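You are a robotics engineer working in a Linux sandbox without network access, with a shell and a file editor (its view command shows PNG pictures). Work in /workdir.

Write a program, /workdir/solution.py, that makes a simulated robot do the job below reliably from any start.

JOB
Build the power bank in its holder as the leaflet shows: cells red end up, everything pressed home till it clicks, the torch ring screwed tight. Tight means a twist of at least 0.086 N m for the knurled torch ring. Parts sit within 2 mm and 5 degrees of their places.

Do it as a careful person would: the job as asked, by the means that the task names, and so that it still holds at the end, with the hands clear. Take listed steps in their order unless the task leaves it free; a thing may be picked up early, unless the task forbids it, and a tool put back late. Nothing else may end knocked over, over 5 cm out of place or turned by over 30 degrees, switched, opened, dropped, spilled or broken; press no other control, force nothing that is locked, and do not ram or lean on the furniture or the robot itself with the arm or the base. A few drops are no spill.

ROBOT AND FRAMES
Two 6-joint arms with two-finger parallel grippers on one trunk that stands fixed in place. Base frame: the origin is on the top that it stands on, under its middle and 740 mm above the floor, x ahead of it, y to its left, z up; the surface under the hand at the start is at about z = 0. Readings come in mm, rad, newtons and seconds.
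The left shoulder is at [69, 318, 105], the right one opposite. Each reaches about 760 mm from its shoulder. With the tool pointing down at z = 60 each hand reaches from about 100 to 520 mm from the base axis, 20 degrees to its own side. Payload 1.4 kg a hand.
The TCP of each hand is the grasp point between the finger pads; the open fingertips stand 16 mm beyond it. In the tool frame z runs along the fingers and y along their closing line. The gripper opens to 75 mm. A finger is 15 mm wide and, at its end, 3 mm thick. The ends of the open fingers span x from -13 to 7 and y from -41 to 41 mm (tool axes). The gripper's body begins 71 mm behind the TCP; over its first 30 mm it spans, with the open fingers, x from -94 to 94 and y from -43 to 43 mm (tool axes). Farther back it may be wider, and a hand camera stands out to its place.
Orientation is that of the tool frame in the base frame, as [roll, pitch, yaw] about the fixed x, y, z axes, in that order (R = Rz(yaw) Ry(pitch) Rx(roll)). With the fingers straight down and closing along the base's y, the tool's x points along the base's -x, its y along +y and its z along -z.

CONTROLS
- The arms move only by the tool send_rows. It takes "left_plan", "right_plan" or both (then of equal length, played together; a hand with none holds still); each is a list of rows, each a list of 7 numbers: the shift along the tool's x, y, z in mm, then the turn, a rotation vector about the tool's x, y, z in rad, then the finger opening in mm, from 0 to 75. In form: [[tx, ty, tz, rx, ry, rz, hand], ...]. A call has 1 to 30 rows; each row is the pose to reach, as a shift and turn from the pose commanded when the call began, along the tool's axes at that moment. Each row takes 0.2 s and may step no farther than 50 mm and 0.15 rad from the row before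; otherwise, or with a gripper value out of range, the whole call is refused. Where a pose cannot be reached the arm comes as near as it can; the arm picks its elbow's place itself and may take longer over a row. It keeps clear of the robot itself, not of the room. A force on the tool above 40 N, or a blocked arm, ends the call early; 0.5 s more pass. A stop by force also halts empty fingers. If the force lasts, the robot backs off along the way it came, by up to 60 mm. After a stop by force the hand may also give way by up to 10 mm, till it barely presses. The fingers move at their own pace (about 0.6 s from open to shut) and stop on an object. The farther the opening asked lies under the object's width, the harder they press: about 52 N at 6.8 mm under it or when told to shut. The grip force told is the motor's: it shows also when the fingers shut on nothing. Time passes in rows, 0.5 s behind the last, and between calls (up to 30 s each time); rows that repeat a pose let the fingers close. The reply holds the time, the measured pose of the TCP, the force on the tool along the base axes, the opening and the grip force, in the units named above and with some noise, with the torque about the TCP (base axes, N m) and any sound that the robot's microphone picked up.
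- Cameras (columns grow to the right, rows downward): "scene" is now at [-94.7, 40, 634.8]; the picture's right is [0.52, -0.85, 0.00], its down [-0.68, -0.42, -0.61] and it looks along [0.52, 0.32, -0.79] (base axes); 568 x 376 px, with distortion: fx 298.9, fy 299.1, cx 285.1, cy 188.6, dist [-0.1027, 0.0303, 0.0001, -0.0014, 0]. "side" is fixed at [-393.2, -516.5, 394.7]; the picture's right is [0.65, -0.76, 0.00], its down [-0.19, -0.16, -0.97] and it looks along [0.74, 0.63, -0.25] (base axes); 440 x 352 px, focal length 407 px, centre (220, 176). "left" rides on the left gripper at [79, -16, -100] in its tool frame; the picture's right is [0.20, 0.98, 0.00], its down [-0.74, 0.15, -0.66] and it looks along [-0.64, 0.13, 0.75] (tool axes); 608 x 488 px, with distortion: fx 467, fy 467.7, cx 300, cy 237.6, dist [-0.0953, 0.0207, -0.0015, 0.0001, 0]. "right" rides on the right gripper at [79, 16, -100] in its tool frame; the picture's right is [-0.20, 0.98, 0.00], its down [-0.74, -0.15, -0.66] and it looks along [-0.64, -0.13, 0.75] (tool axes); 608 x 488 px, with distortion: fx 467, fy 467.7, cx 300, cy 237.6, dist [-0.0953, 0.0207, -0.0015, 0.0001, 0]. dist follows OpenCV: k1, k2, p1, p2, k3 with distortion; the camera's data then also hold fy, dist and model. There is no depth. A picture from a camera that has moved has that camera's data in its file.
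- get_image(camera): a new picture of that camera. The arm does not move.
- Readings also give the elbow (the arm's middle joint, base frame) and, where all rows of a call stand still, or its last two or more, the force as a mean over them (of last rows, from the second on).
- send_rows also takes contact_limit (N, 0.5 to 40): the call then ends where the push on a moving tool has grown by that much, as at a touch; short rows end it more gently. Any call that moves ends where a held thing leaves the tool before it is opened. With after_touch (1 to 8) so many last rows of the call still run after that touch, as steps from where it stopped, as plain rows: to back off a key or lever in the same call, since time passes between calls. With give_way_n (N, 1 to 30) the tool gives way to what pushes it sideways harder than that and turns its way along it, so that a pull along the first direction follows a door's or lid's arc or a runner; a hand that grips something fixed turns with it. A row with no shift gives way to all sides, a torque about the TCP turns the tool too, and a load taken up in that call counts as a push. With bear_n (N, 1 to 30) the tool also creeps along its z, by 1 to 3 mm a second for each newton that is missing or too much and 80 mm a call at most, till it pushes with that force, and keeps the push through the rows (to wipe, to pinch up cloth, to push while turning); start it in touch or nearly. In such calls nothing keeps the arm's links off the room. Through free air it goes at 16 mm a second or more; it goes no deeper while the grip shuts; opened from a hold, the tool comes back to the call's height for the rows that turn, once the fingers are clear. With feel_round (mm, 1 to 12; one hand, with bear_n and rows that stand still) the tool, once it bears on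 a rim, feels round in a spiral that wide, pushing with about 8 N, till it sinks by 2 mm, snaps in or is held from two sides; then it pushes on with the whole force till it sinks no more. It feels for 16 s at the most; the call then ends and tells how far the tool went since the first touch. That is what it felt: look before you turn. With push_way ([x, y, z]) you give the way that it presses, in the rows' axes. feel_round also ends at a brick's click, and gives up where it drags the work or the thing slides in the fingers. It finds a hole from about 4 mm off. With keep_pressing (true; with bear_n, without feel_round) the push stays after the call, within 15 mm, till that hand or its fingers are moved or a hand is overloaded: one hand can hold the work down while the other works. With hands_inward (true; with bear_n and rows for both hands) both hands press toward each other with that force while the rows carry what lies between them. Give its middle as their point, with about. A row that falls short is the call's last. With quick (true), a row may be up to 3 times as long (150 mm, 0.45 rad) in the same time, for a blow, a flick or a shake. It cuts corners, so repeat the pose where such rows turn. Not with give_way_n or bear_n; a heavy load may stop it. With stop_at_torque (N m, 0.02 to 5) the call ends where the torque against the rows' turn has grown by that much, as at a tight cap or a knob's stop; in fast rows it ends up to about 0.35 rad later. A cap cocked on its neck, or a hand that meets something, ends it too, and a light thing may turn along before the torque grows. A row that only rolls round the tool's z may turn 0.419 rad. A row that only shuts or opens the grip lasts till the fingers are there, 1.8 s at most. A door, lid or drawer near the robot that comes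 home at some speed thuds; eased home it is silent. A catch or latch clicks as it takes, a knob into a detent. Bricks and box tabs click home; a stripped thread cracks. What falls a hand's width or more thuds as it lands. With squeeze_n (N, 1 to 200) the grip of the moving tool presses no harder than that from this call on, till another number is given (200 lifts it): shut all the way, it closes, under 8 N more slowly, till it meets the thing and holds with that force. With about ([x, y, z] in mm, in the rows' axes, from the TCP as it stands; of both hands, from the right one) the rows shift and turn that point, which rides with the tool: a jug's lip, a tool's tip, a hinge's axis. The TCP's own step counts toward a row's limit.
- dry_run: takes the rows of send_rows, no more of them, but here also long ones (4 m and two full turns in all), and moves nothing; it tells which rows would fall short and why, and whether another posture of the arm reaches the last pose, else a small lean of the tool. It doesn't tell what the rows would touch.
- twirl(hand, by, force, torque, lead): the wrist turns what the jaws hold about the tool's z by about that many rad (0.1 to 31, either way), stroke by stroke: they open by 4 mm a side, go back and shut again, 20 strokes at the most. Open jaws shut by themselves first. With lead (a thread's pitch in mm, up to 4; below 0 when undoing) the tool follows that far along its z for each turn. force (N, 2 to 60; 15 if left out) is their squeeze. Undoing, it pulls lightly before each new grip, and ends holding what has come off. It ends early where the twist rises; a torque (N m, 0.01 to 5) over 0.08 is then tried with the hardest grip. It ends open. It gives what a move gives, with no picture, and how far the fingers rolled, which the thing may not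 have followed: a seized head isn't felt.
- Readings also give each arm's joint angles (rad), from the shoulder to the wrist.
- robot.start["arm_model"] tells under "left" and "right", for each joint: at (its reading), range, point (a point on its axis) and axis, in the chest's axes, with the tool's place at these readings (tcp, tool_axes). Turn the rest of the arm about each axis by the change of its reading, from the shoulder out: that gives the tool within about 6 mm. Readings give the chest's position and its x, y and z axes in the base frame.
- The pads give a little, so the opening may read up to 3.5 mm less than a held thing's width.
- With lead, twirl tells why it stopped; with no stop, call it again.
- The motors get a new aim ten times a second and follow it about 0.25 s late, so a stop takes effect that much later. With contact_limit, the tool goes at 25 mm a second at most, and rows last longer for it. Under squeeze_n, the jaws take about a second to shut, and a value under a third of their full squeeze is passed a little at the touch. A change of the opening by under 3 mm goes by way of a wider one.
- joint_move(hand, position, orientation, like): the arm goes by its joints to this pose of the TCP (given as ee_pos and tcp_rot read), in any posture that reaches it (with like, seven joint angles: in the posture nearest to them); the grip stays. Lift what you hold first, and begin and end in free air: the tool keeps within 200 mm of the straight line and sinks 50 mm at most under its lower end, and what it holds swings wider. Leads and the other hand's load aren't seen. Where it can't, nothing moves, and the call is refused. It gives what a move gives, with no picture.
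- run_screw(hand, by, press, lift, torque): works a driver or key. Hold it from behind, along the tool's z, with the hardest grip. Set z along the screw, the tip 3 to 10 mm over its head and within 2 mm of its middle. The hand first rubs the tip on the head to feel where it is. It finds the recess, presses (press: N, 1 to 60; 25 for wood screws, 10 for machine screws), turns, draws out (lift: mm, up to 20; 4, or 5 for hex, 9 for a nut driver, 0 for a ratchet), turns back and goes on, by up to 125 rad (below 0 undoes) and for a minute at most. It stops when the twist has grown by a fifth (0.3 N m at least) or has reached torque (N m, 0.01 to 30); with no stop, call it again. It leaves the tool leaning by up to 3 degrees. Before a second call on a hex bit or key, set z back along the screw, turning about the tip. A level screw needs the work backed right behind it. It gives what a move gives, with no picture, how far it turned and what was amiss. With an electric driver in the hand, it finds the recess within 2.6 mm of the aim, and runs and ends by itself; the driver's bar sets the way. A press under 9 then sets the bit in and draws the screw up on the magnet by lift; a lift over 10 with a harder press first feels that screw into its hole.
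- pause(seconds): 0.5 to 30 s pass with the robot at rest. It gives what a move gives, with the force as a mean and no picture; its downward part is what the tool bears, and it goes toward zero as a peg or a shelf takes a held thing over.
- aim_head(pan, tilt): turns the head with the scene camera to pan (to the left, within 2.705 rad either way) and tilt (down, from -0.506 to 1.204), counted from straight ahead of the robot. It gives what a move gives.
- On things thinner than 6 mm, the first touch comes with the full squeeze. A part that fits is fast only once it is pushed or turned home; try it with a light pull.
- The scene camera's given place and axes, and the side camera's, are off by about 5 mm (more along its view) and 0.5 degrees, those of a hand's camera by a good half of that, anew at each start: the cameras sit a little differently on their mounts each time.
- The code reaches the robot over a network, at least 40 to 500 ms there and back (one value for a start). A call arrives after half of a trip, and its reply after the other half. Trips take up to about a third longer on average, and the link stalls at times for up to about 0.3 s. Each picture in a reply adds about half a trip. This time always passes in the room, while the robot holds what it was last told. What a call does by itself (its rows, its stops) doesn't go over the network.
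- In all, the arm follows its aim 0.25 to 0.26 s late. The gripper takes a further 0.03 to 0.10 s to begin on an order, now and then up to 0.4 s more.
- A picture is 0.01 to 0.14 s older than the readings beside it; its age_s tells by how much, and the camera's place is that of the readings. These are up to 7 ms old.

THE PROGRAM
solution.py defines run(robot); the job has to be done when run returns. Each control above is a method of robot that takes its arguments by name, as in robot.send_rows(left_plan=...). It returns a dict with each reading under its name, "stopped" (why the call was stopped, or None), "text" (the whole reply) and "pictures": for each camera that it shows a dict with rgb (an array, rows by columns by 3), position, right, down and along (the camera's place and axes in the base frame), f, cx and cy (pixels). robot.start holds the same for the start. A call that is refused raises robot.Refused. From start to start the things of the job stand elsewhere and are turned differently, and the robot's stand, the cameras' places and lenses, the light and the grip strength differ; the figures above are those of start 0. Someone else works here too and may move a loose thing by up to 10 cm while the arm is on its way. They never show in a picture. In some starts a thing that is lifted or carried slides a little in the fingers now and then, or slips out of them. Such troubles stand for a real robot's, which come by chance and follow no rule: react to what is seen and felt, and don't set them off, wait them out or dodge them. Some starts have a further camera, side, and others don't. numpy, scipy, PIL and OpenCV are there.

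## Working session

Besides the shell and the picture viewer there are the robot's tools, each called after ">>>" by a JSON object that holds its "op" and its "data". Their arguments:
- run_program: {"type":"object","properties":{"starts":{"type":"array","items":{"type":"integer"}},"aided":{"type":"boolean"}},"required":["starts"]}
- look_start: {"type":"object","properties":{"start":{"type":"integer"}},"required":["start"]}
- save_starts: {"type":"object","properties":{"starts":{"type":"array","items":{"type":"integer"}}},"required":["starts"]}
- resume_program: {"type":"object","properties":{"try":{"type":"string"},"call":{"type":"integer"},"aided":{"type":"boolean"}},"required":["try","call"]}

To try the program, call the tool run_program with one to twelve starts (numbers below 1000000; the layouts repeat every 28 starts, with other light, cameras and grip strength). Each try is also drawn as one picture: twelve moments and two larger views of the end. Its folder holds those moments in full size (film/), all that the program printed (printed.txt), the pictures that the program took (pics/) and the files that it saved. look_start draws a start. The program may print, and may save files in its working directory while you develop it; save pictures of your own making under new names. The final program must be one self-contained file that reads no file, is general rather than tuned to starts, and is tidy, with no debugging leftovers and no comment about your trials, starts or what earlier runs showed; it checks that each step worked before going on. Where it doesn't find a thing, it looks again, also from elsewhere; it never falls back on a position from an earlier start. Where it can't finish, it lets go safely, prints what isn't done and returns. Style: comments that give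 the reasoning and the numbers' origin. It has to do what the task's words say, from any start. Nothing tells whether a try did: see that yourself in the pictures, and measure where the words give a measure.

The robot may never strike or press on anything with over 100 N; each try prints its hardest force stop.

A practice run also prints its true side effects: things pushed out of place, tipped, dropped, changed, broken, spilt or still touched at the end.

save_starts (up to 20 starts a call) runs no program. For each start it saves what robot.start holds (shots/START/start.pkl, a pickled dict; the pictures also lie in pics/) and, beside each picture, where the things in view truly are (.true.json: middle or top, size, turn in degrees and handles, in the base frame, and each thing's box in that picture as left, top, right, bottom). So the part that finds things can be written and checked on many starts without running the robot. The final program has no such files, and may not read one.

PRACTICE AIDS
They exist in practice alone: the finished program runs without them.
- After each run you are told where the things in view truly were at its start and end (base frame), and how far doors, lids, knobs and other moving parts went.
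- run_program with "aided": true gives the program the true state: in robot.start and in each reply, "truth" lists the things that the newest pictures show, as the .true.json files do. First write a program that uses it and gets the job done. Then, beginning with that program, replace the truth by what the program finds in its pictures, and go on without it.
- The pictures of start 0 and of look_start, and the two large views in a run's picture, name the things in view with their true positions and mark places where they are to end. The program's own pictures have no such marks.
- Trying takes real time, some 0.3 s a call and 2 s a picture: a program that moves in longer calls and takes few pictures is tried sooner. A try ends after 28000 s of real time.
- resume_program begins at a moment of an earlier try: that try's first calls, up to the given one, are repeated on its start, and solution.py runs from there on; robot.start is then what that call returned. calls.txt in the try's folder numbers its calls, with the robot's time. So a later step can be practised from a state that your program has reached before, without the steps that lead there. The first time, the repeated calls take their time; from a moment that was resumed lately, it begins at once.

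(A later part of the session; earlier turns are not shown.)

```bash
cd /workdir; cat src/60_plan.py | head -c 29000
```

```text
# ----------------------------------------------------------------------------
# Picking things up.
# ----------------------------------------------------------------------------
# A way to take a thing. The tool's pose hold counts from the thing's frame turned by yaw, which is to end at goal.
# So does slab, the frame of what the pads press on, across its y axis; that is width thick.
Grip = collections.namedtuple("Grip", "cost arm yaw hold slab width opening goal")
# What can be gripped crosswise if a thing lies too far off to be taken by its sides: the sleeve's end walls,
# the board's sockets and the cover's neck. Their place along the thing, their width, and the fingertips' height.
HANDLES = {SLEEVE: (57, 2, 66), BOARD: (40, 9, 7.5), COVER: (0, 26, 11.5)}


def hold_at(along, height, pitch=0.0):
    """The tool's pose with its fingertips there, closing across the x axis and pitched about the closing line."""
    return shift(along, 0, height) @ turn(1, -pitch) @ DOWN @ shift(z=-TIP[2, 3])


def holds(thing, steep):
    """The holds on a thing, each with a cost: best in the middle and upright. Steep ones reach farther out or farther in,
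    but the camera then cannot guide the thing into its place."""
    kind = thing.kind
    tip = 0.3 if kind.tip < 0 and thing.pose[2, 3] < 7 else kind.tip  # a thin plate that lies flat on the table
    pitches = (0, 10, -10, 20) + (-20, 30, -30, 38, -40, 46) * (steep or kind is LYING_CELL)
    alongs = (0,) if kind.round else (0, -15, 15) + (-28, 28) * steep
    rolls = (0, -10, 10, -18, 18) if kind is SLEEVE else (0,)  # the tall sleeve rights itself between the pads
    ways = [(turn(2, side * DEG), kind.size[1], tip, along, roll, 0) for side in range(0, kind.period, 180) for along in alongs for roll in rolls]
    if steep and kind in HANDLES:
        x, width, tip = HANDLES[kind]
        ways += [(flat(x, 0, 0, side * DEG), width, tip, 0, 0, 5) for side in (-90, 90)]
    for (slab, width, tip, along, roll, cost), pitch in itertools.product(ways, pitches):
        middle, lowest = shift(z=(tip + kind.size[2]) / 2), apply(hold_at(0, 0, pitch * DEG), FINGER)[:, 2].min()
        hold = slab @ middle @ turn(0, roll * DEG) @ inv(middle) @ hold_at(along, tip - lowest, pitch * DEG)
        if Bench.clearance(apply(hold, BODY), [(np.eye(4), kind.size)]) > 6:
            yield cost + abs(pitch) / 7 + abs(along) / 10 + abs(roll) / 5, hold, slab, width


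def crowding(T):
    """A cost for the hand coming within 70 mm of the robot, where more and more poses are refused."""
    return max(0.0, 70 - Bench.clearance(apply(T, BODY), ROBOT)) ** 2 / 400


def strain(arm, T):
    """A cost for working at this tool pose and just above it, which grows as a joint nears its end."""
    room = min(arm.room(T), arm.room(shift(z=15) @ T))
    if room < 0.05 or arm.room(shift(*8 * arm.outward(T)[0]) @ shift(z=15) @ T) < 0 or apply(T, BODY)[:, 2].min() < 8:
        return np.inf
    return 12 * max(0.0, 0.25 - room) + crowding(T)


class Handler(Bench):
    def end_cost(self, arm, goal, hold, width, boxes):
        """A cost for letting a thing go at goal. Outside the holder the opened hand must keep clear of these boxes."""
        cost = strain(arm, goal @ hold)
        if cost < np.inf and apart(goal, self.holder) > 55:
            gap = self.clearance(apply(goal @ hold, hand_points(width + 22)), boxes)
            cost += 0.02 * max(0, 20 - gap) ** 2 if gap > 4 else np.inf
        return cost

    def grips(self, thing, goals, steep=False, ignored=None):
        """The ways to take a thing and bring it to one of the goals, the best first."""
        kind, found, everything = thing.kind, [], self.obstacles(thing, ignored)
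        boxes = [box for box in everything if self.clearance([thing.pose[:3, 3]], [box]) < 220]
        loose = [other.box for other in self.things if other not in (thing, ignored) and other.kind is not RACK]
        top = kind.corners[kind.corners[:, 2] > 0] * (0.8, 0.6, 1)
        if min(self.clearance(apply(thing.pose @ shift(z=z), top), loose) for z in (2, 6)) < 0:
            return []  # something lies on it
        spare = shift(z=7 * (kind is LYING_CELL))  # the fingertips may touch what a fallen cell lies on
        for arm, (cost, hold, slab, width) in itertools.product(self.arms, holds(thing, steep)):
            openings = (width + 22,) if kind is SLEEVE else (width + 16, width + 9)
            starts = [(yaw, strain(arm, thing.pose @ turn(2, yaw) @ hold)) for yaw in np.arange(0, 360, kind.period) * DEG]
            ends = [self.end_cost(arm, goal, hold, width, everything) for goal in goals] if min(effort for _, effort in starts) < np.inf else []
            for yaw, effort in starts:
                T = thing.pose @ turn(2, yaw) @ hold
                effort += cost + min(ends, default=np.inf) + (arm is not self.busy) + 2 * (arm is not self.arms[0])
                effort += 6 * sum(abs(to_vec(inv(T) @ U) / (8, 8, 8, 0.2, 0.2, 0.2)).max() < 1 for U in thing.missed)
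                for narrow, opening in enumerate(openings if effort < np.inf else ()):
                    gap = self.clearance(apply(spare @ T, hand_points(opening)), boxes)
                    if gap > 1.5:
                        total = effort + 3 * narrow + 0.1 * max(0, 11 - gap) ** 2 + 0.2 * abs(arm.joints(T)[5])
                        found.append(Grip(total, arm, yaw, hold, slab, width, opening, goals[np.argmin(ends)]))
                    if gap > 11:
                        break
        return sorted(found, key=lambda grip: grip.cost)

    def allowed(self, plans):
        """Of plans (anything, an arm, its tool poses and its opening) the first in which the robot is not in its own way.
        One that is much like a refused one is passed over."""
        refused = []
        for plan, arm, poses, opening in plans:
            postures = [arm.joints(T) for T in poses if arm.room(T) > 0.02]
            if len(refused) < 30 and not any(abs(postures[0] - q).max() < 6 * DEG for q in refused):
                self.use(arm)
                if arm.can_reach(postures, opening, self.ceiling):
                    return plan
                refused.append(postures[0])
        return None

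    def choose(self, thing, grips):
        """The first of the grips that the robot allows, with 4 mm to spare all round."""
        near = [shift(*offset) @ thing.pose for offset in ((0, 0, 20), (4, 0, 0), (0, 4, 0), (-4, 0, 0), (0, -4, 0))]
        return self.allowed((grip, grip.arm, [T @ turn(2, grip.yaw) @ grip.hold for T in near], grip.opening) for grip in grips)

    def look_over(self, arm, box, yaw):
        """A picture that shows the top of a box clear of the fingers, from near by and if it can be with the hand turned by yaw."""
        (pose, size), lens, hand = box, self.lenses[arm], hand_points(OPEN)
        points = apply(pose, [(x * (size[0] / 2 + 4), y * (size[1] / 2 + 4), size[2]) for x, y in around(1)])
        way, height, views = arm.outward(pose)[0], max(self.ceiling + 2, points[0, 2] + 28), []
        yaws = [yaw, *np.arctan2(way[1], way[0]) + np.array([0, -60, 60, -110, 110]) * DEG]
        for turned, back, aside in itertools.product(yaws, (0, 20, 40, 65, 95, 130), (0, -45, 45, -90, 90)):
            q = arm.aloft(arm.leaning(flat(*pose[:2, 3], 0, turned) @ shift(-back, aside) @ hold_at(0, height)), self.ceiling, hand)
            T = arm.model.tool(q)
            shown = lens.sees(lens.project(apply(inv(T @ arm.model.mount), points)), 25).mean()
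            if self.clearance(apply(T, BODY), self.fixtures()) > 5:
                views.append((crowding(T) + np.hypot(back, aside) / 40 + 2 * abs(wrap(turned - yaw)) - 20 * shown, q))
        for _, q in sorted(views, key=lambda view: view[0])[:12]:
            picture = self.visit(arm, q)
            if picture:
                return picture
        raise Trouble("the robot itself is in the way")

    def inspect(self, thing, arm, yaw):
        """Looks at a thing from near by, as it may have been moved. Tells whether it is still there."""
        if thing.askew:
            return self.examine(thing, arm)
        picture = self.look_over(arm, thing.box, yaw)
        before = thing.pose  #D
        there = thing in self.note(picture, thing)
        keep(arm, picture, thing.kind.name, fit=inv(picture.pose) @ thing.pose)  #D
        log(" inspect", there, vec(thing.pose), "moved", (thing.pose - before)[:3, 3], "things", len(self.things))  #D
        if not there:
            self.lost.add(thing.kind)
            self.seen = [other for other in self.seen if other is not thing]
        return there

    def examine(self, cell, arm):
        """Looks from three sides at a cell that may lean or lie anyhow. Tells whether it is there, and stands or lies as was thought."""
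        way, views, pictures = arm.outward(cell.pose)[0], [], []
        middle = apply(cell.pose, (0, 0, cell.kind.size[2] / 2))
        for yaw in np.arctan2(way[1], way[0]) + np.array([0, -80, 80, 40, -40, -115, 115]) * DEG:
            pictures.append(self.look_over(arm, (flat(*middle[:2], middle[2] - 9, yaw), (60, 60, 18)), yaw))
            # The rays to one and the same red band meet.
            found = [streak for streak in self.strays(pictures[-1], cell)
                     if all(abs(np.cross(streak.ray, view.ray) @ (streak.eye - view.eye)) < 6 for view in views)]
            streak = min(found, key=lambda streak: np.linalg.norm(np.cross(middle - streak.eye, streak.ray)), default=None)
            keep(arm, pictures[-1], "stray")  #D
            if streak and (streak.whole or not views):
                views += [streak] * int(streak.whole)
                middle = apply(cell_pose(views or [streak]), (0, 0, 32.5))
            log("  examine", len(found), len(views), middle)  #D
            if len(views) >= 3 and np.std([view.ray for view in views], axis=0).max() > 0.15 or len(pictures) > 2 and not views and not streak:
                break
        before = cell.kind
        if len(views) < 2:
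            cell.kind, cell.merit = LYING_CELL, 0.0  # kept for this search, so that it goes on elsewhere
        elif cell_pose(views)[2, 2] > np.cos(35 * DEG):
            cell.kind, cell.pose = CELL, cell_pose(views)
            if tilt_of(cell.pose) < 5 * DEG:
                cell.pose, cell.askew = shift(*cell.top[:3, 3] - (0, 0, CELL.size[2])), False
        else:
            cell.kind, cell.pose = LYING_CELL, cell_pose(views) @ inv(TOPPLED)
            if tilt_of(cell.pose) < 5 * DEG:
                cell.pose = flat(*middle[:2], max(middle[2] - 9, 0), yaw_of(cell.pose))
        log(" examined", cell.kind.name, cell.merit, middle, vec(cell.pose), truly(shift(*middle), CELL))  #D
        for picture in pictures:
            self.note(picture)
        self.seen = [other for other in self.seen if other is cell or not other.askew or apart(other.pose, cell.pose) > 70]
        return cell.merit > 0 and cell.kind is before

    def look_closely(self, thing, pose, grip):
        """A thing's pose, measured with the hand just over it. A leaning cell still fits an upright one's edges by half."""
        arm, kind, picture = grip.arm, thing.kind, grip.arm.look()
        fit = best_fit(picture, kind.edges, inv(picture.pose) @ pose, leeway(kind is BOARD or tilt_of(pose) > 3 * DEG), (4, 8, 20), kind.offsets)
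        keep(arm, picture, kind.name, fit=fit.pose)  #D
        log(" close", round(fit.share, 2), fit.count, vec(inv(pose) @ picture.pose @ fit.pose))  #D
        if fit.share < (0.8 if kind is CELL and thing.tries < 2 else 0.45):
            thing.askew = kind is CELL
            raise Trouble(f"the {kind.name} is not where it was")
        pose = picture.pose @ fit.pose
        return self.feel_table(arm, picture, pose, grip.hold) if kind is REFLECTOR and pose[2, 3] < 20 else pose

    def pick(self, thing, grip):
        arm, kind = grip.arm, thing.kind
        log(" grip", round(grip.cost, 1), arm.hand, vec(grip.hold @ shift(z=16.6) @ DOWN), grip.opening, "q", arm.joints(thing.pose @ turn(2, grip.yaw) @ grip.hold) / DEG)  #D
        pose = thing.pose @ turn(2, grip.yaw)
        over = max(14, kind.size[2] - (grip.hold @ TIP)[2, 3] + 8)
        self.travel(arm, arm.leaning(shift(z=over) @ pose @ grip.hold), grip.opening)
        if kind.edges:
            pose = self.look_closely(thing, pose, grip)
        thing.pose, thing.weight, goal = pose, 0.0, pose @ grip.hold
        arm.follow([arm.leaning(shift(z=z) @ goal) for z in np.arange(over - 3, 15, -20)] + [arm.joints(goal)], 0.22)
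        for _ in range(3):
            arm.line_up(TIP, goal @ TIP, 1.5, 2 * DEG)
            if abs((arm.pose - goal)[2, 3]) < 0.9:
                break
            arm.lower(TIP, goal @ TIP)
        hold = inv(pose) @ arm.pose
        log(" at", vec(inv(grip.hold) @ hold))  #D
        arm.grip(0, squeeze_n=200)
        if not -4.5 < arm.width - grip.width < 1.5:
            thing.missed.append(goal)
            arm.grip(grip.opening)
            raise Trouble(f"the fingers missed the {kind.name}")
        # The pads centre the thing and turn it square to them.
        hold = inv(grip.slab) @ hold
        along, _, height = apply(hold, (0, 0, TIP[2, 3]))
        arm.thing, arm.girth = thing, grip.width
        arm.held = inv(grip.slab @ hold_at(along, height, np.arctan2(hold[0, 2], -hold[2, 2])))
        self.seen.remove(thing)
        if kind is CELL and thing.askew:  # it may be wedged in its hole, and would lift the rack
            foot, righting = shift(*pose[:3, 3]), from_vec([0, 0, 0, *np.cross(pose[:3, 2], (0, 0, 1))])
            arm.straight(foot @ righting @ inv(foot) @ arm.pose, pace=0.15, free=False)
            thing.askew = False
        arm.follow([arm.leaning(shift(z=z) @ arm.pose) for z in (12, 26)], 0.3)
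        self.weigh_up(arm)

    @staticmethod
    def feel_table(arm, picture, pose, hold):
        """The camera cannot tell how far off a small mirror is, so the open fingers touch what it stands on.
        Gives its pose, moved along the line of sight to that height."""
        pose = flat(*pose[:3, 3], yaw_of(pose))
        arm.touch_down([shift(z=z) @ pose @ hold for z in range(-10, -22, -3)])
        sight = pose[:3, 3] + (0, 0, REFLECTOR.size[2]) - picture.pose[:3, 3]
        log(" table", (arm.pose @ TIP - pose)[2, 3], (arm.pose @ TIP)[2, 3])  #D
        return shift(*sight / sight[2] * (arm.pose @ TIP - pose)[2, 3]) @ pose

    def weigh_up(self, arm, plain=True):
        """Measures how the thing sits in the fingers, if it is in plain view: it may slide along the pads, or turn between them."""
        kind, picture = arm.thing.kind, arm.look()
        if plain and kind.edges:
            J = twists(shift(z=-12) @ arm.held)
            prior = spread(3, 0.2, 0.03, 0.1, 0.1, 0.1) if kind is REFLECTOR else J.T @ spread(3, 0.3, 2, 1.5, 2, 0.5) @ J
            guess, slid = inv(arm.model.mount) @ arm.held, [(0, 0, -z) for z in np.arange(10, kind.size[2] - kind.tip, 10)]
            fit = best_fit(picture, kind.held_edges, guess, prior, (4, 14, 30), kind.offsets + slid)
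            keep(arm, picture, kind.name, fit=fit.pose)  #D
            log(" held", round(fit.share, 2), fit.count, vec(inv(guess) @ fit.pose), arm.width)  #D
            if fit.share > (0.45 if kind in (SLEEVE, REFLECTOR) else 0.7):
                arm.held = arm.model.mount @ fit.pose
        blot(picture, apply(inv(arm.model.mount) @ arm.held, kind.corners), 4)
        arm.view = picture

    def free_spots(self, kind):
        """Poses on the bare table near the holder at which such a thing would lie clear of all else, the roomiest first."""
        spots, boxes = [], self.obstacles()
        for x, y in itertools.product(range(-180, 200, 20), range(-280, 300, 20)):
            middle = shift(x, y) @ shift(*self.holder[:2, 3])
            if middle[0, 3] > 130 and self.clearance([middle[:3, 3]], boxes) > kind.size[1] / 2 + 12:
                for yaw in range(0, kind.period, 30):
                    gap = self.clearance(apply(middle @ turn(2, yaw * DEG), kind.corners), boxes)
                    if gap > 12:
                        spots.append((np.hypot(x, y) / 10 - min(gap, 32), middle @ turn(2, yaw * DEG)))
        return [spot for _, spot in sorted(spots, key=lambda pair: pair[0])]

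    @staticmethod
    def turnings(kind, poses):
        """These poses in all the turns in which a thing of this kind is the same."""
        return [pose @ turn(2, yaw * DEG) for pose in poses for yaw in range(0, 360, max(30, kind.period))]

    def put_down(self, arm, spot):
        """Lowers the held thing till the table takes it, as it may have slid, and lets go."""
        thing, upright = arm.thing, tilt_of(spot) > 1  # a lying cell that is stood up
        self.travel(arm, arm.leaning(shift(z=22 if upright else 12) @ spot @ inv(arm.held)))
        self.weigh_up(arm)
        keep(arm, arm.view, "down")  #D
        arm.touch_down([shift(z=z) @ spot @ inv(arm.held) for z in range(12 if upright else 0, -12, -3)])
        thing.pose, thing.weight = arm.pose @ arm.held, 0.0
        log(" put down", vec(inv(spot) @ thing.pose), vec(spot), truly(spot @ TOPPLED, CELL))  #D
        self.seen.append(Thing(CELL, flat(*(thing.pose @ TOPPLED)[:2, 3])) if upright else thing)
        arm.let_go(22 if thing.kind in (CELL, LYING_CELL) else 12)

    def recover(self):
        """After a trouble: notes a thing that fell, gets clear, and puts down what is still held."""
        arm, thing = self.busy, self.busy.thing
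        if thing and arm.width < 0.6 * arm.girth - 0.9:
            fell = arm.pose @ arm.held
            thing.pose, thing.weight, arm.thing = flat(*fell[:2, 3], thing.kind.rests[0], yaw_of(fell)), 0.0, None
            thing.askew = thing.kind in (CELL, LYING_CELL)
            self.seen.append(thing)
            self.lost.add(thing.kind)
        arm.follow(arm.way_up(arm.q, self.ceiling, arm.load, False), 0.6, free=False)
        if arm.astray:
            arm.learn_aim(5)
        if arm.thing:
            hold, boxes = inv(arm.held), self.obstacles()
            for spot in self.turnings(thing.kind, self.free_spots(thing.kind)):
                if self.end_cost(arm, spot, hold, arm.girth, boxes) < 3 and arm.can_reach([arm.joints(spot @ hold)], 0, self.ceiling):
                    return self.put_down(arm, spot)
            raise Trouble(f"there is no room to put the {thing.kind.name} down")

    def take(self, thing, goals, steep=False):
        """Looks at a thing, and picks it up if it is still there and can be brought to one of the goals. Gives the grip."""
        grip = self.choose(thing, self.grips(thing, goals, steep))
        arm = grip.arm if grip else min(self.arms, key=lambda arm: arm.outward(thing.pose)[1])
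        way = (thing.pose @ turn(2, grip.yaw) @ grip.hold @ DOWN)[:, 0] if grip else arm.outward(thing.pose)[0]
        if not self.inspect(thing, arm, np.arctan2(way[1], way[0])):
            return None
        grip = self.choose(thing, [other for other in self.grips(thing, goals, steep) if other.arm is arm])
        if grip:
            self.pick(thing, grip)
        return grip

    def shift_aside(self, thing, goals):
        """Carries a thing to a free spot; with goals, to one from which it can be brought to them. Tells whether it is gone."""
        spots = self.free_spots(thing.kind)
        if goals:
            dearest = 12 if thing.kind is LYING_CELL else 6
            spots = (spot for spot in spots[:150] if any(grip.cost < dearest for grip in self.grips(Thing(thing.kind, spot), goals, ignored=thing)))
        spots = self.turnings(thing.kind, itertools.islice(spots, 5 if thing.kind.round else 20))
        if not self.grips(thing, spots, True):
            return False
        grip = self.take(thing, spots, True)
        if grip:
            self.put_down(grip.arm, grip.goal)
        return bool(grip) or thing not in self.things

    def rake(self, thing):
        """Draws a low thing that cannot be gripped 60 mm over the table, with the shut fingertips on it. Tells whether it could."""
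        arm, kind = min(self.arms, key=lambda arm: arm.outward(thing.pose)[1]), thing.kind
        way, reach = arm.outward(thing.pose)
        top = flat(*apply(thing.pose, (-0.2 * kind.size[0] * np.sign(way @ thing.pose[:3, 0]), 0, kind.size[2])), np.arctan2(way[1], way[0]))
        hand, boxes, plans = hand_points(0), self.obstacles(thing), []
        for pitch, yaw, heading in itertools.product(range(-34, 47, 10), (0, -30, 30), np.arange(0, 360, 20) * DEG):
            T, draw = top @ turn(2, yaw * DEG) @ hold_at(0, 0, pitch * DEG), shift(60 * np.cos(heading), 60 * np.sin(heading))
            cost = strain(arm, T) + strain(arm, draw @ T) + abs(pitch) / 10 + abs(arm.outward(draw @ top)[1] - 300) / 5
            if (cost < np.inf and min(self.clearance(apply(U, hand), boxes) for U in (T, draw @ T)) > 5
                    and self.clearance(apply(draw @ thing.pose, kind.corners), boxes) > 8):
                plans.append((cost, T, draw))
        plans.sort(key=lambda plan: plan[0])
        plan = self.allowed(((T, draw), arm, (shift(z=14) @ T, T, draw @ T), 0) for _, T, draw in plans if kind.size[2] < 20)
        if plan:
            T, draw = plan
            log(" rake", kind.name, vec(T), draw[:2, 3])  #D
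            self.travel(arm, arm.joints(shift(z=14) @ T), 0)
            arm.straight(shift(z=-3) @ T, pace=0.15, free=False, bear=3)
            arm.straight(draw @ shift(z=-3) @ T, pace=0.15, free=False, bear=3)
            thing.pose, thing.weight = draw @ thing.pose, 0.0
        return bool(plan)

    def make_way(self, thing, goals):
        """Does something about a thing that cannot be brought to its goal as it lies."""
        log(" make way", thing.kind.name)  #D
        if self.shift_aside(thing, goals):
            return
        spots = self.turnings(thing.kind, [thing.pose])
        hemmed_in = not self.choose(thing, self.grips(thing, spots, True))
        for other in sorted(self.things, key=lambda other: apart(other.pose, thing.pose))[1:5] if hemmed_in else ():
            if other.kind is not RACK and self.choose(thing, self.grips(thing, spots, True, other)) and self.shift_aside(other, None):
                return
        if not self.rake(thing):
            raise Trouble(f"the {thing.kind.name} cannot be gripped where it lies")

    def stand_up(self, cell):
        """The hand takes a lying cell leaning toward its red end, and leans the other way to set it down."""
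        spots = []
        for spot in self.free_spots(CELL):
            if len(spots) < 14 and all(apart(spot, other) > 50 for other in spots):
                spots.append(spot)
        goals = [spot @ inv(TOPPLED) for spot in self.turnings(CELL, spots)]
        grip = self.take(cell, goals)
        if grip:
            self.put_down(grip.arm, grip.goal)
        elif cell in self.known(LYING_CELL):
            self.make_way(cell, goals)

    def fetch(self, kind, goals):
        """Takes up a thing of this kind so that it can be brought to one of the goals. Gives the grip.
        A cell that may lean comes first, lest it fall; a lying one last, when the hand has room to lean, unless it is in the way."""
        def cost(thing):
            return min([grip.cost for grip in self.grips(thing, goals)] + [50]) + 5 * thing.tries - 70 * thing.askew + apart(thing.pose, self.holder) / 200

        near, self.seen = self.holder, [thing for thing in self.seen if thing.merit]
        for _ in range(10):
            self.search(kind, near)
            lying = [cell for cell in self.known(LYING_CELL) if not self.known(CELL) or self.clearance([cell.top[:3, 3]], self.holder_boxes()) < 25]
            if kind is CELL and lying:
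                self.stand_up(lying[0])
                continue
            if not self.known(kind):
                raise Trouble(f"no {kind.name} was found")
            thing = min(self.known(kind), key=cost)
            near, thing.tries = thing.pose, thing.tries + 1
            grip = self.take(thing, goals)
            if grip:
                return grip
            if thing in self.known(kind):
                self.make_way(thing, goals)
        raise Trouble(f"the {kind.name} could not be picked up")
```

```bash
cd /workdir; cat src/60_plan.py | tail -c +29001; cat src/70_job.py
```

```text
# ----------------------------------------------------------------------------
# The job.
# ----------------------------------------------------------------------------
# A step of the leaflet. Heights are those of the part's underside over the table: where it is stopped if it misses
# (entries), how much deeper it can go while held, and where it ends. It still goes in from play mm off.
# force makes it click; 0 if it only lies there.
# Last come where the fingertips can press on it: their places along it, its height there and their opening.
Step = collections.namedtuple("Step", "kind entries depth seat play force spots top opening")
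STEPS = (Step(BLUE_PLATE, (20.8,), 0, 11, 1.4, 0, (10.5, -31.5, 31.5), 2, 0),
         Step(GREY_SPACER, (18.2,), 4, 13, 1, 12, (10.5, -31.5, 31.5), 10, 0),
         *[Step(CELL, (23,), 3, 13, 1.2, 16, (0, 0, 0), 64, 0)] * CELL.count,
         Step(ORANGE_SPACER, (77.5,), 3.5, 70.5, 1.2, 14, (10.5, -31.5, 31.5), 10, 16),
         Step(RED_PLATE, (85.5,), 2.7, 80.5, 1, 0, (10.5, -31.5, 31.5), 2, 16),
         Step(BOARD, (85.5,), 2.5, 83, 1, 14, (10.5, -10.5), 6, 0),
         Step(SLEEVE, (80.5, 18.2), 4, 13.5, 1, 14, (), 80, 0),
         Step(COVER, (92,), 3.5, 88, 0.8, 16, (0, 0), 18, 20),
         Step(REFLECTOR, (106,), 4, 98, 0.7, 0, (0, 0), 10, 10),
         Step(RING, (106.5,), 3.3, 103.7, 0.6, 0, (), 12, 0))
RING_HOME = 99  # the ring's height when it is screwed down, three turns after its thread takes
TIGHT = 0.086  # N m


class Job(Handler):
    unheard = False  # whether the last part gave no click; the next click may then be its own, so the next part is pushed harder

    def places(self, step):
        """Where a step's part belongs, in the holder's frame, in each way that the hand may face."""
        if step.kind is CELL:
            # Row by row, away from the camera first, so that no cell hides the next one's foot.
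            free = [at for at in GRID if all(apart(shift(*at), thing.pose) > 9 for thing in self.built if thing.kind is CELL)]
            return [flat(*min(free, key=lambda at: (at[1], -way * at[0])), step.seat, yaw) for way, yaw in ((1, 0), (-1, np.pi))]
        place = shift(z=step.seat)
        if step.kind in (RED_PLATE, BOARD):  # they go on the pins of the orange spacer, which sways with the cells
            spacer = next(thing.pose for thing in self.built if thing.kind is ORANGE_SPACER)
            place = flat(*spacer[:2, 3], step.seat, yaw_of(spacer))
        return self.turnings(step.kind, [place])

    def look_past(self, arm):
        """Measures both the work and the held thing in one picture. Once the sleeve is over the cells, they hide its rim."""
        self.weigh_up(arm, arm.thing.kind is not SLEEVE or (arm.pose @ arm.held)[2, 3] > 60)
        self.fix(arm, arm.view)

    def peek(self, arm, goal):
        """A large part hides the work under it. So the hand first stops aside, where edges that run both ways show."""
        over = shift(z=max(14, self.stack + 9 - goal[2, 3])) @ goal

        def shown(offset):
            camera = inv(self.holder) @ over @ shift(*offset) @ inv(arm.held) @ arm.model.mount
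            edges = self.work_edges(camera[:3, 3])
            edges = edges[arm.view.sees(arm.view.project(apply(inv(camera), edges[:, :3])), 8)]
            return min(24, *(edges[:, 6:8] ** 2).sum(0)) - np.hypot(*offset) / 25

        for offset in sorted(itertools.product((0, -25, -50, -75), (0, -45, 45, -65, 65, -85, 85)), key=shown, reverse=True):
            T = over @ shift(*offset) @ inv(arm.held)
            if arm.room(T) > -0.1 and arm.travel(arm.aloft(arm.leaning(T), over[2, 3], arm.load), self.ceiling):
                self.look_past(arm)
                break
        arm.follow([arm.aloft(arm.leaning(over @ inv(arm.held)), over[2, 3], arm.load)], 0.6)

    def enter(self, arm, step, goal):
        """Brings the held part over goal and lowers it by the step's depth. Each miss tells where the opening is not;
        the next aim is where it then most likely is. The camera is least sure along x, its line of sight."""
        kind, depth, offsets = step.kind, step.depth, np.array(around(0.3, 10))
        odds = (1 + ((offsets / (1.7, 1.3)) ** 2).sum(1)) ** -2.5

        def takes(offset):
            return np.exp(-((offsets - offset) ** 2).sum(1) / (2 * step.play ** 2))

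        for _ in range(12):
            aim = goal @ shift(*max(offsets, key=lambda offset: odds @ takes(offset)))
            for _ in range(3):
                arm.follow([arm.above(aim @ inv(arm.held), 5.5)], 0.25)
                self.look_past(arm)
                trimmed = arm.local @ arm.model.tool(arm.q + arm.need(arm.held, aim)[0]) @ arm.held
                if tilt_of(inv(aim) @ trimmed) < 1.2 * DEG and self.sunk(arm, goal) < -1.5:
                    break
                log(" tilted", tilt_of(inv(aim) @ trimmed) / DEG, self.sunk(arm, goal))  #D
            arm.line_up(arm.held, aim, 0.45, (3 if kind.round else 0.35) * DEG)
            arm.lower(arm.held, aim @ shift(z=-depth), free=False)
            if self.sunk(arm, goal) < 0.6 * depth and not arm.clicked:
                arm.push(4, TIP, 1)
            log(" entered", vec(inv(goal) @ arm.pose @ arm.held), arm.clicked)  #D
            if self.sunk(arm, goal) > 0.45 * depth or arm.clicked or not depth:
                return
            log(" MISSED")  #D
            odds *= 1 - 0.8 * takes((inv(goal) @ arm.pose @ arm.held)[:2, 3])
            arm.lower(arm.held, aim @ shift(z=4), free=False)
        raise Trouble(f"the {kind.name} does not go in")

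    @staticmethod
    def sunk(arm, goal):
        return goal[2, 3] - (arm.pose @ arm.held)[2, 3]

    def touch(self, arm, spot, opening=0):
        """Sets the fingertips on a spot, given in the holder's frame. Gives the pose that they were to take."""
        goal = flat(*apply(self.holder, spot), yaw_of(arm.pose @ DOWN)) @ DOWN
        arm.straight(shift(z=goal[2, 3] + 8 - (arm.pose @ TIP)[2, 3]) @ arm.pose, pace=0.3)
        arm.opening = opening
        arm.follow([arm.above(goal @ inv(TIP), 6)], 0.3)
        arm.line_up(TIP, goal, 1.5, 5 * DEG)
        arm.lower(TIP, shift(z=-1.5) @ goal, free=False)
        return goal

    def press(self, arm, step, place, proud):
        """Presses on a part, here and there and each time harder, till it clicks.
        Tells whether the fingertips found it at its right height, which they feel to about a millimetre."""
        heights = []
        for count, along in enumerate(step.spots):
            self.touch(arm, apply(place, (along, 0, step.top + proud)), step.opening)
            before = arm.pose @ TIP  #D
            arm.push(max(step.force, 4) * (1 + 0.3 * count), TIP, (arm.pose @ TIP)[2, 3] - step.seat - step.top)
            heights.append((arm.pose @ TIP)[2, 3] - step.seat - step.top)
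            log(" pressed", (inv(self.holder) @ before)[:3, 3], "to", (inv(self.holder) @ arm.pose @ TIP)[:3, 3], arm.clicked)  #D
            if arm.clicked:
                break
        return max(np.abs(heights), default=np.inf) < 1.2

    def view_work(self, arm, place, size):
        """A picture of a box in the work, with the hand empty."""
        picture = self.look_over(arm, (self.holder @ place, size), yaw_of(arm.pose @ DOWN))
        self.fix(arm, picture)
        return picture

    def locate(self, picture, part):
        """A part's pose in the holder's frame as the picture shows it, or None if it is not there."""
        kind, guess = part.kind, inv(picture.pose) @ self.holder @ part.pose
        edges = {CELL: cell_top_edges, REFLECTOR: seated_reflector_edges}.get(kind, kind.edges)
        prior = spread(2, 2, 3, 3, 3, 2) if edges is kind.edges else spread(4, 4, 0.1, 0.1, 0.1, 1)  # one small circle tells no height
        fit = best_fit(picture, edges, guess, prior, (5, 14), ((0, 0, 0), (0, 0, 5)))
        keep(self.busy, picture, kind.name, fit=fit.pose)  #D
        log(" measure", kind.name, round(fit.share, 2), vec(inv(guess) @ fit.pose), truly(self.holder @ part.pose, kind) if kind is not CELL else "")  #D
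        return part.pose @ inv(guess) @ fit.pose if fit.share > 0.5 else None

    def sits(self, arm, part):
        """Looks at a part in the work. Tells whether it sits in its place, and gives its pose."""
        seen = self.locate(self.view_work(arm, *part.box), part)
        return seen is not None and np.linalg.norm((seen - part.pose)[:3, 3]) < 1.8 and tilt_of(seen) < 3 * DEG, seen

    def set_in(self, arm, step, place):
        """Brings the held part into its place, pushes it home if the fingers have room, and lets go.
        Gives how far it then stands proud."""
        kind = step.kind
        goals = [self.holder @ place @ shift(z=entry - step.seat) for entry in step.entries]
        neighbours = [(place - thing.pose)[:2, 3] for thing in self.built if kind is thing.kind and apart(place, thing.pose) < 25]
        if step.entries[0] > 60:
            self.peek(arm, goals[0])
        else:  # a cell comes down 4 mm clear of its neighbours, as the gap between them is only 3 mm
            self.travel(arm, arm.leaning(self.holder @ shift(*sum(neighbours, np.zeros(2)) / 5, 14) @ inv(self.holder) @ goals[0] @ inv(arm.held)))
        arm.clicked = False
        for goal in goals:
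            if self.sunk(arm, goal) < -20:
                arm.straight(shift(z=9) @ goal @ inv(arm.held), pace=0.3, free=False)
            self.enter(arm, step, goal)
        if step.force and not any(abs(way[1]) > 10 for way in neighbours):
            for force in (step.force, 1.5 * step.force):
                arm.push(force, arm.held @ shift(z=kind.tip), -self.sunk(arm, self.holder @ place))
                log(" pushed", force, vec(inv(self.holder @ place) @ arm.pose @ arm.held), arm.clicked)  #D
                if arm.clicked and not self.unheard:
                    break
        proud = -self.sunk(arm, self.holder @ place)
        arm.let_go(2.5 if kind is CELL else 12)
        return proud

    def put_in(self, step):
        kind, places = step.kind, self.places(step)
        if kind is ORANGE_SPACER:
            self.right_cells()
        goals = [self.holder @ place @ shift(z=step.entries[0] - step.seat) for place in places]
        grip = self.fetch(kind, goals)
        arm, place = grip.arm, next(place for place, goal in zip(places, goals) if goal is grip.goal)
        for _ in range(3):
            proud = self.set_in(arm, step, place)
            part = Thing(kind, place, merit=0)
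            self.built.append(part)
            if step.force and not arm.clicked:
                self.press(arm, step, place, proud)
            if kind is CELL and arm.clicked:
                return  # they are looked at when all are in
            (seated, seen), down = self.sits(arm, part), False
            if not seated:
                down = self.press(arm, step, place, 8 if seen is None else max(0, seen[2, 3] - step.seat) + 30 * tilt_of(seen))
                seated, seen = self.sits(arm, part)
            if seated or down or arm.clicked:
                part.merit, part.pose = 1, seen if seated and kind is ORANGE_SPACER else place
                self.unheard = step.force and not arm.clicked
                return
            self.built.remove(part)
            if seen is None:
                break
            self.seen.append(Thing(kind, self.holder @ seen))
            self.pick(self.seen[-1], grip._replace(yaw=0))
        raise Trouble(f"the {kind.name} does not sit in its place")

    def right_cells(self):
        """A cell that was brushed leans in its pocket. The fingertips draw its top back, as the spacer takes only 1.5 mm."""
        arm, cells = self.busy, [thing for thing in self.built if thing.kind is CELL]
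        for _ in range(4):
            picture = self.view_work(arm, np.eye(4), (102, 39, 77))
            tops = [(cell.pose, self.locate(picture, cell)) for cell in cells]
            leaning = [(place, seen) for place, seen in tops if seen is not None and apart(place, seen) > 1.2]
            for place, seen in sorted(leaning, key=lambda pair: -apart(*pair)):
                start = self.touch(arm, seen[:3, 3] + (0, 0, 64))
                start[:3, 3] = (arm.pose @ TIP)[:3, 3]
                way, lead = (self.holder @ (place - seen))[:3, 3] * (1, 1, 0), np.zeros(3)
                for _ in range(6):  # the soft wrist gives way, so the aim runs on till the tips have come that far
                    short = way - (arm.pose @ TIP - start)[:3, 3] * (1, 1, 0)
                    log("  drag", way, short)  #D
                    if short @ way < 0.4 * np.linalg.norm(way):
                        break
                    lead += 1.5 * short / np.linalg.norm(short)
                    arm.straight(shift(*short + lead) @ arm.pose, pace=0.1, free=False, bear=5)
                arm.push(1, TIP, 0)
            if not leaning:
                break

    def screw(self, arm, ring):
        """Turns the ring down its thread (1.5 mm a turn) in half turns, with a light squeeze, so that the pads slip
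        before anything can strip. Near the end it goes in short steps, as pads that slip for long run off the ring.
        Once it stops, it is twisted with the hardest grip."""
        way = arm.outward(self.holder)[0]

        def hold(angle):
            height = max(RING_HOME, ring.pose[2, 3] - 1.5 * (90 - angle) / 360)
            return flat(*(self.holder @ ring.pose)[:2, 3], height, np.arctan2(way[1], way[0]) + angle * DEG) @ hold_at(0, RING.tip + 1)

        def arc(start, end):
            return [arm.leaning(inv(arm.local) @ hold(angle)) for angle in np.linspace(start, end, int(abs(end - start) / 8) + 2)[1:]]

        def take_hold():
            picture = arm.look()
            self.fix(arm, picture)
            seen = self.locate(picture, ring)
            if seen is not None:
                ring.pose = shift(*seen[:3, 3])
            arm.line_up(TIP, hold(90) @ TIP, 1, 4 * DEG)
            if abs((arm.pose - hold(90))[2, 3]) > 1.5:
                arm.lower(TIP, hold(90) @ TIP)

        self.travel(arm, arm.leaning(shift(z=18) @ hold(90)), 50)
        arm.straight(hold(90), pace=0.2)
        self.again = take_hold, arc, hold  #D
        stopped = False
        for _ in range(20):
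            take_hold()
            if stopped:
                arm.grip(0, squeeze_n=200)
                borne = [arm.twist(4 * TIGHT) for _ in range(3)]
                log("  borne", np.array(borne), vec(inv(hold(90)) @ arm.pose), arm.width)  #D
                if min(borne[1:]) > 2 * TIGHT and arm.width > RING.size[1] - 4:
                    return arm.grip(50)
                arm.grip(40)
            arm.grip(0, squeeze_n=15)
            stride = 30 if ring.pose[2, 3] < RING_HOME + 2 else 90
            for angle in range(90 - stride, -91, -stride):
                felt = -arm.STIFFNESS[5] * arm.follow(arc(angle + stride, angle), free=False, bear=2)[5]
                log("  turned", angle, round(felt, 2), vec(inv(hold(angle)) @ arm.pose), arm.reply[arm.hand + "_wrist_torque"], arm.width)  #D
                stopped = felt > TIGHT and stride == 30
                if stopped:
                    break
            arm.grip(50)
            arm.follow(arc(angle, 90))
        raise Trouble("the torch ring does not come tight")

    def persist(self, action, *arguments):
        """Does something, and begins anew after a trouble, five times at most."""
        count = len(self.built)
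        for left in range(4, -1, -1):
            try:
                if left < 4 and self.busy:
                    self.recover()
                    del self.built[count:]
                return action(*arguments)
            except (Trouble, self.robot.Refused) as trouble:
                log("TROUBLE", trouble, [(f.name, f.lineno) for f in traceback.extract_tb(trouble.__traceback__)])  #D
                if not left or "was found" in str(trouble) and left < 3:
                    raise

    def work(self):
        steps = list(STEPS)
        try:
            self.persist(self.find_holder)
            self.persist(self.take_stock)
            log(' '.join(f"{t.kind.name[:4]}({t.pose[0,3]:.0f},{t.pose[1,3]:.0f},{t.pose[2,3]:.0f};{yaw_of(t.pose)/DEG:.0f})" for t in self.things))  #D
            pickle.dump((self.holder, [(t.kind.name, t.pose) for t in self.things]), open('things.pkl', 'wb'))  #D
            while steps:
                log("===", steps[0].kind.name, "t", self.busy.reply["clock"], "call", self.robot.n)  #D
                self.persist(self.put_in, steps[0])
                if steps[0].kind is RING:
                    self.persist(self.screw, self.busy, self.built[-1])
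                del steps[0]
            print("The power bank is built and the torch ring is tight.")
        except (Trouble, self.robot.Refused) as trouble:
            print(f"Stopped, as {trouble}. Not done:", ", ".join(step.kind.name for step in steps))
        self.withdraw()

    def withdraw(self):
        """Puts down whatever is held, and takes the hand away from the work."""
        for _ in range(3):
            try:
                if self.busy:
                    self.recover()
                return self.park()
            except (Trouble, self.robot.Refused) as trouble:
                print(f"The hand is not clear yet, as {trouble}.")


def run(robot):
    Job(robot).work()
```

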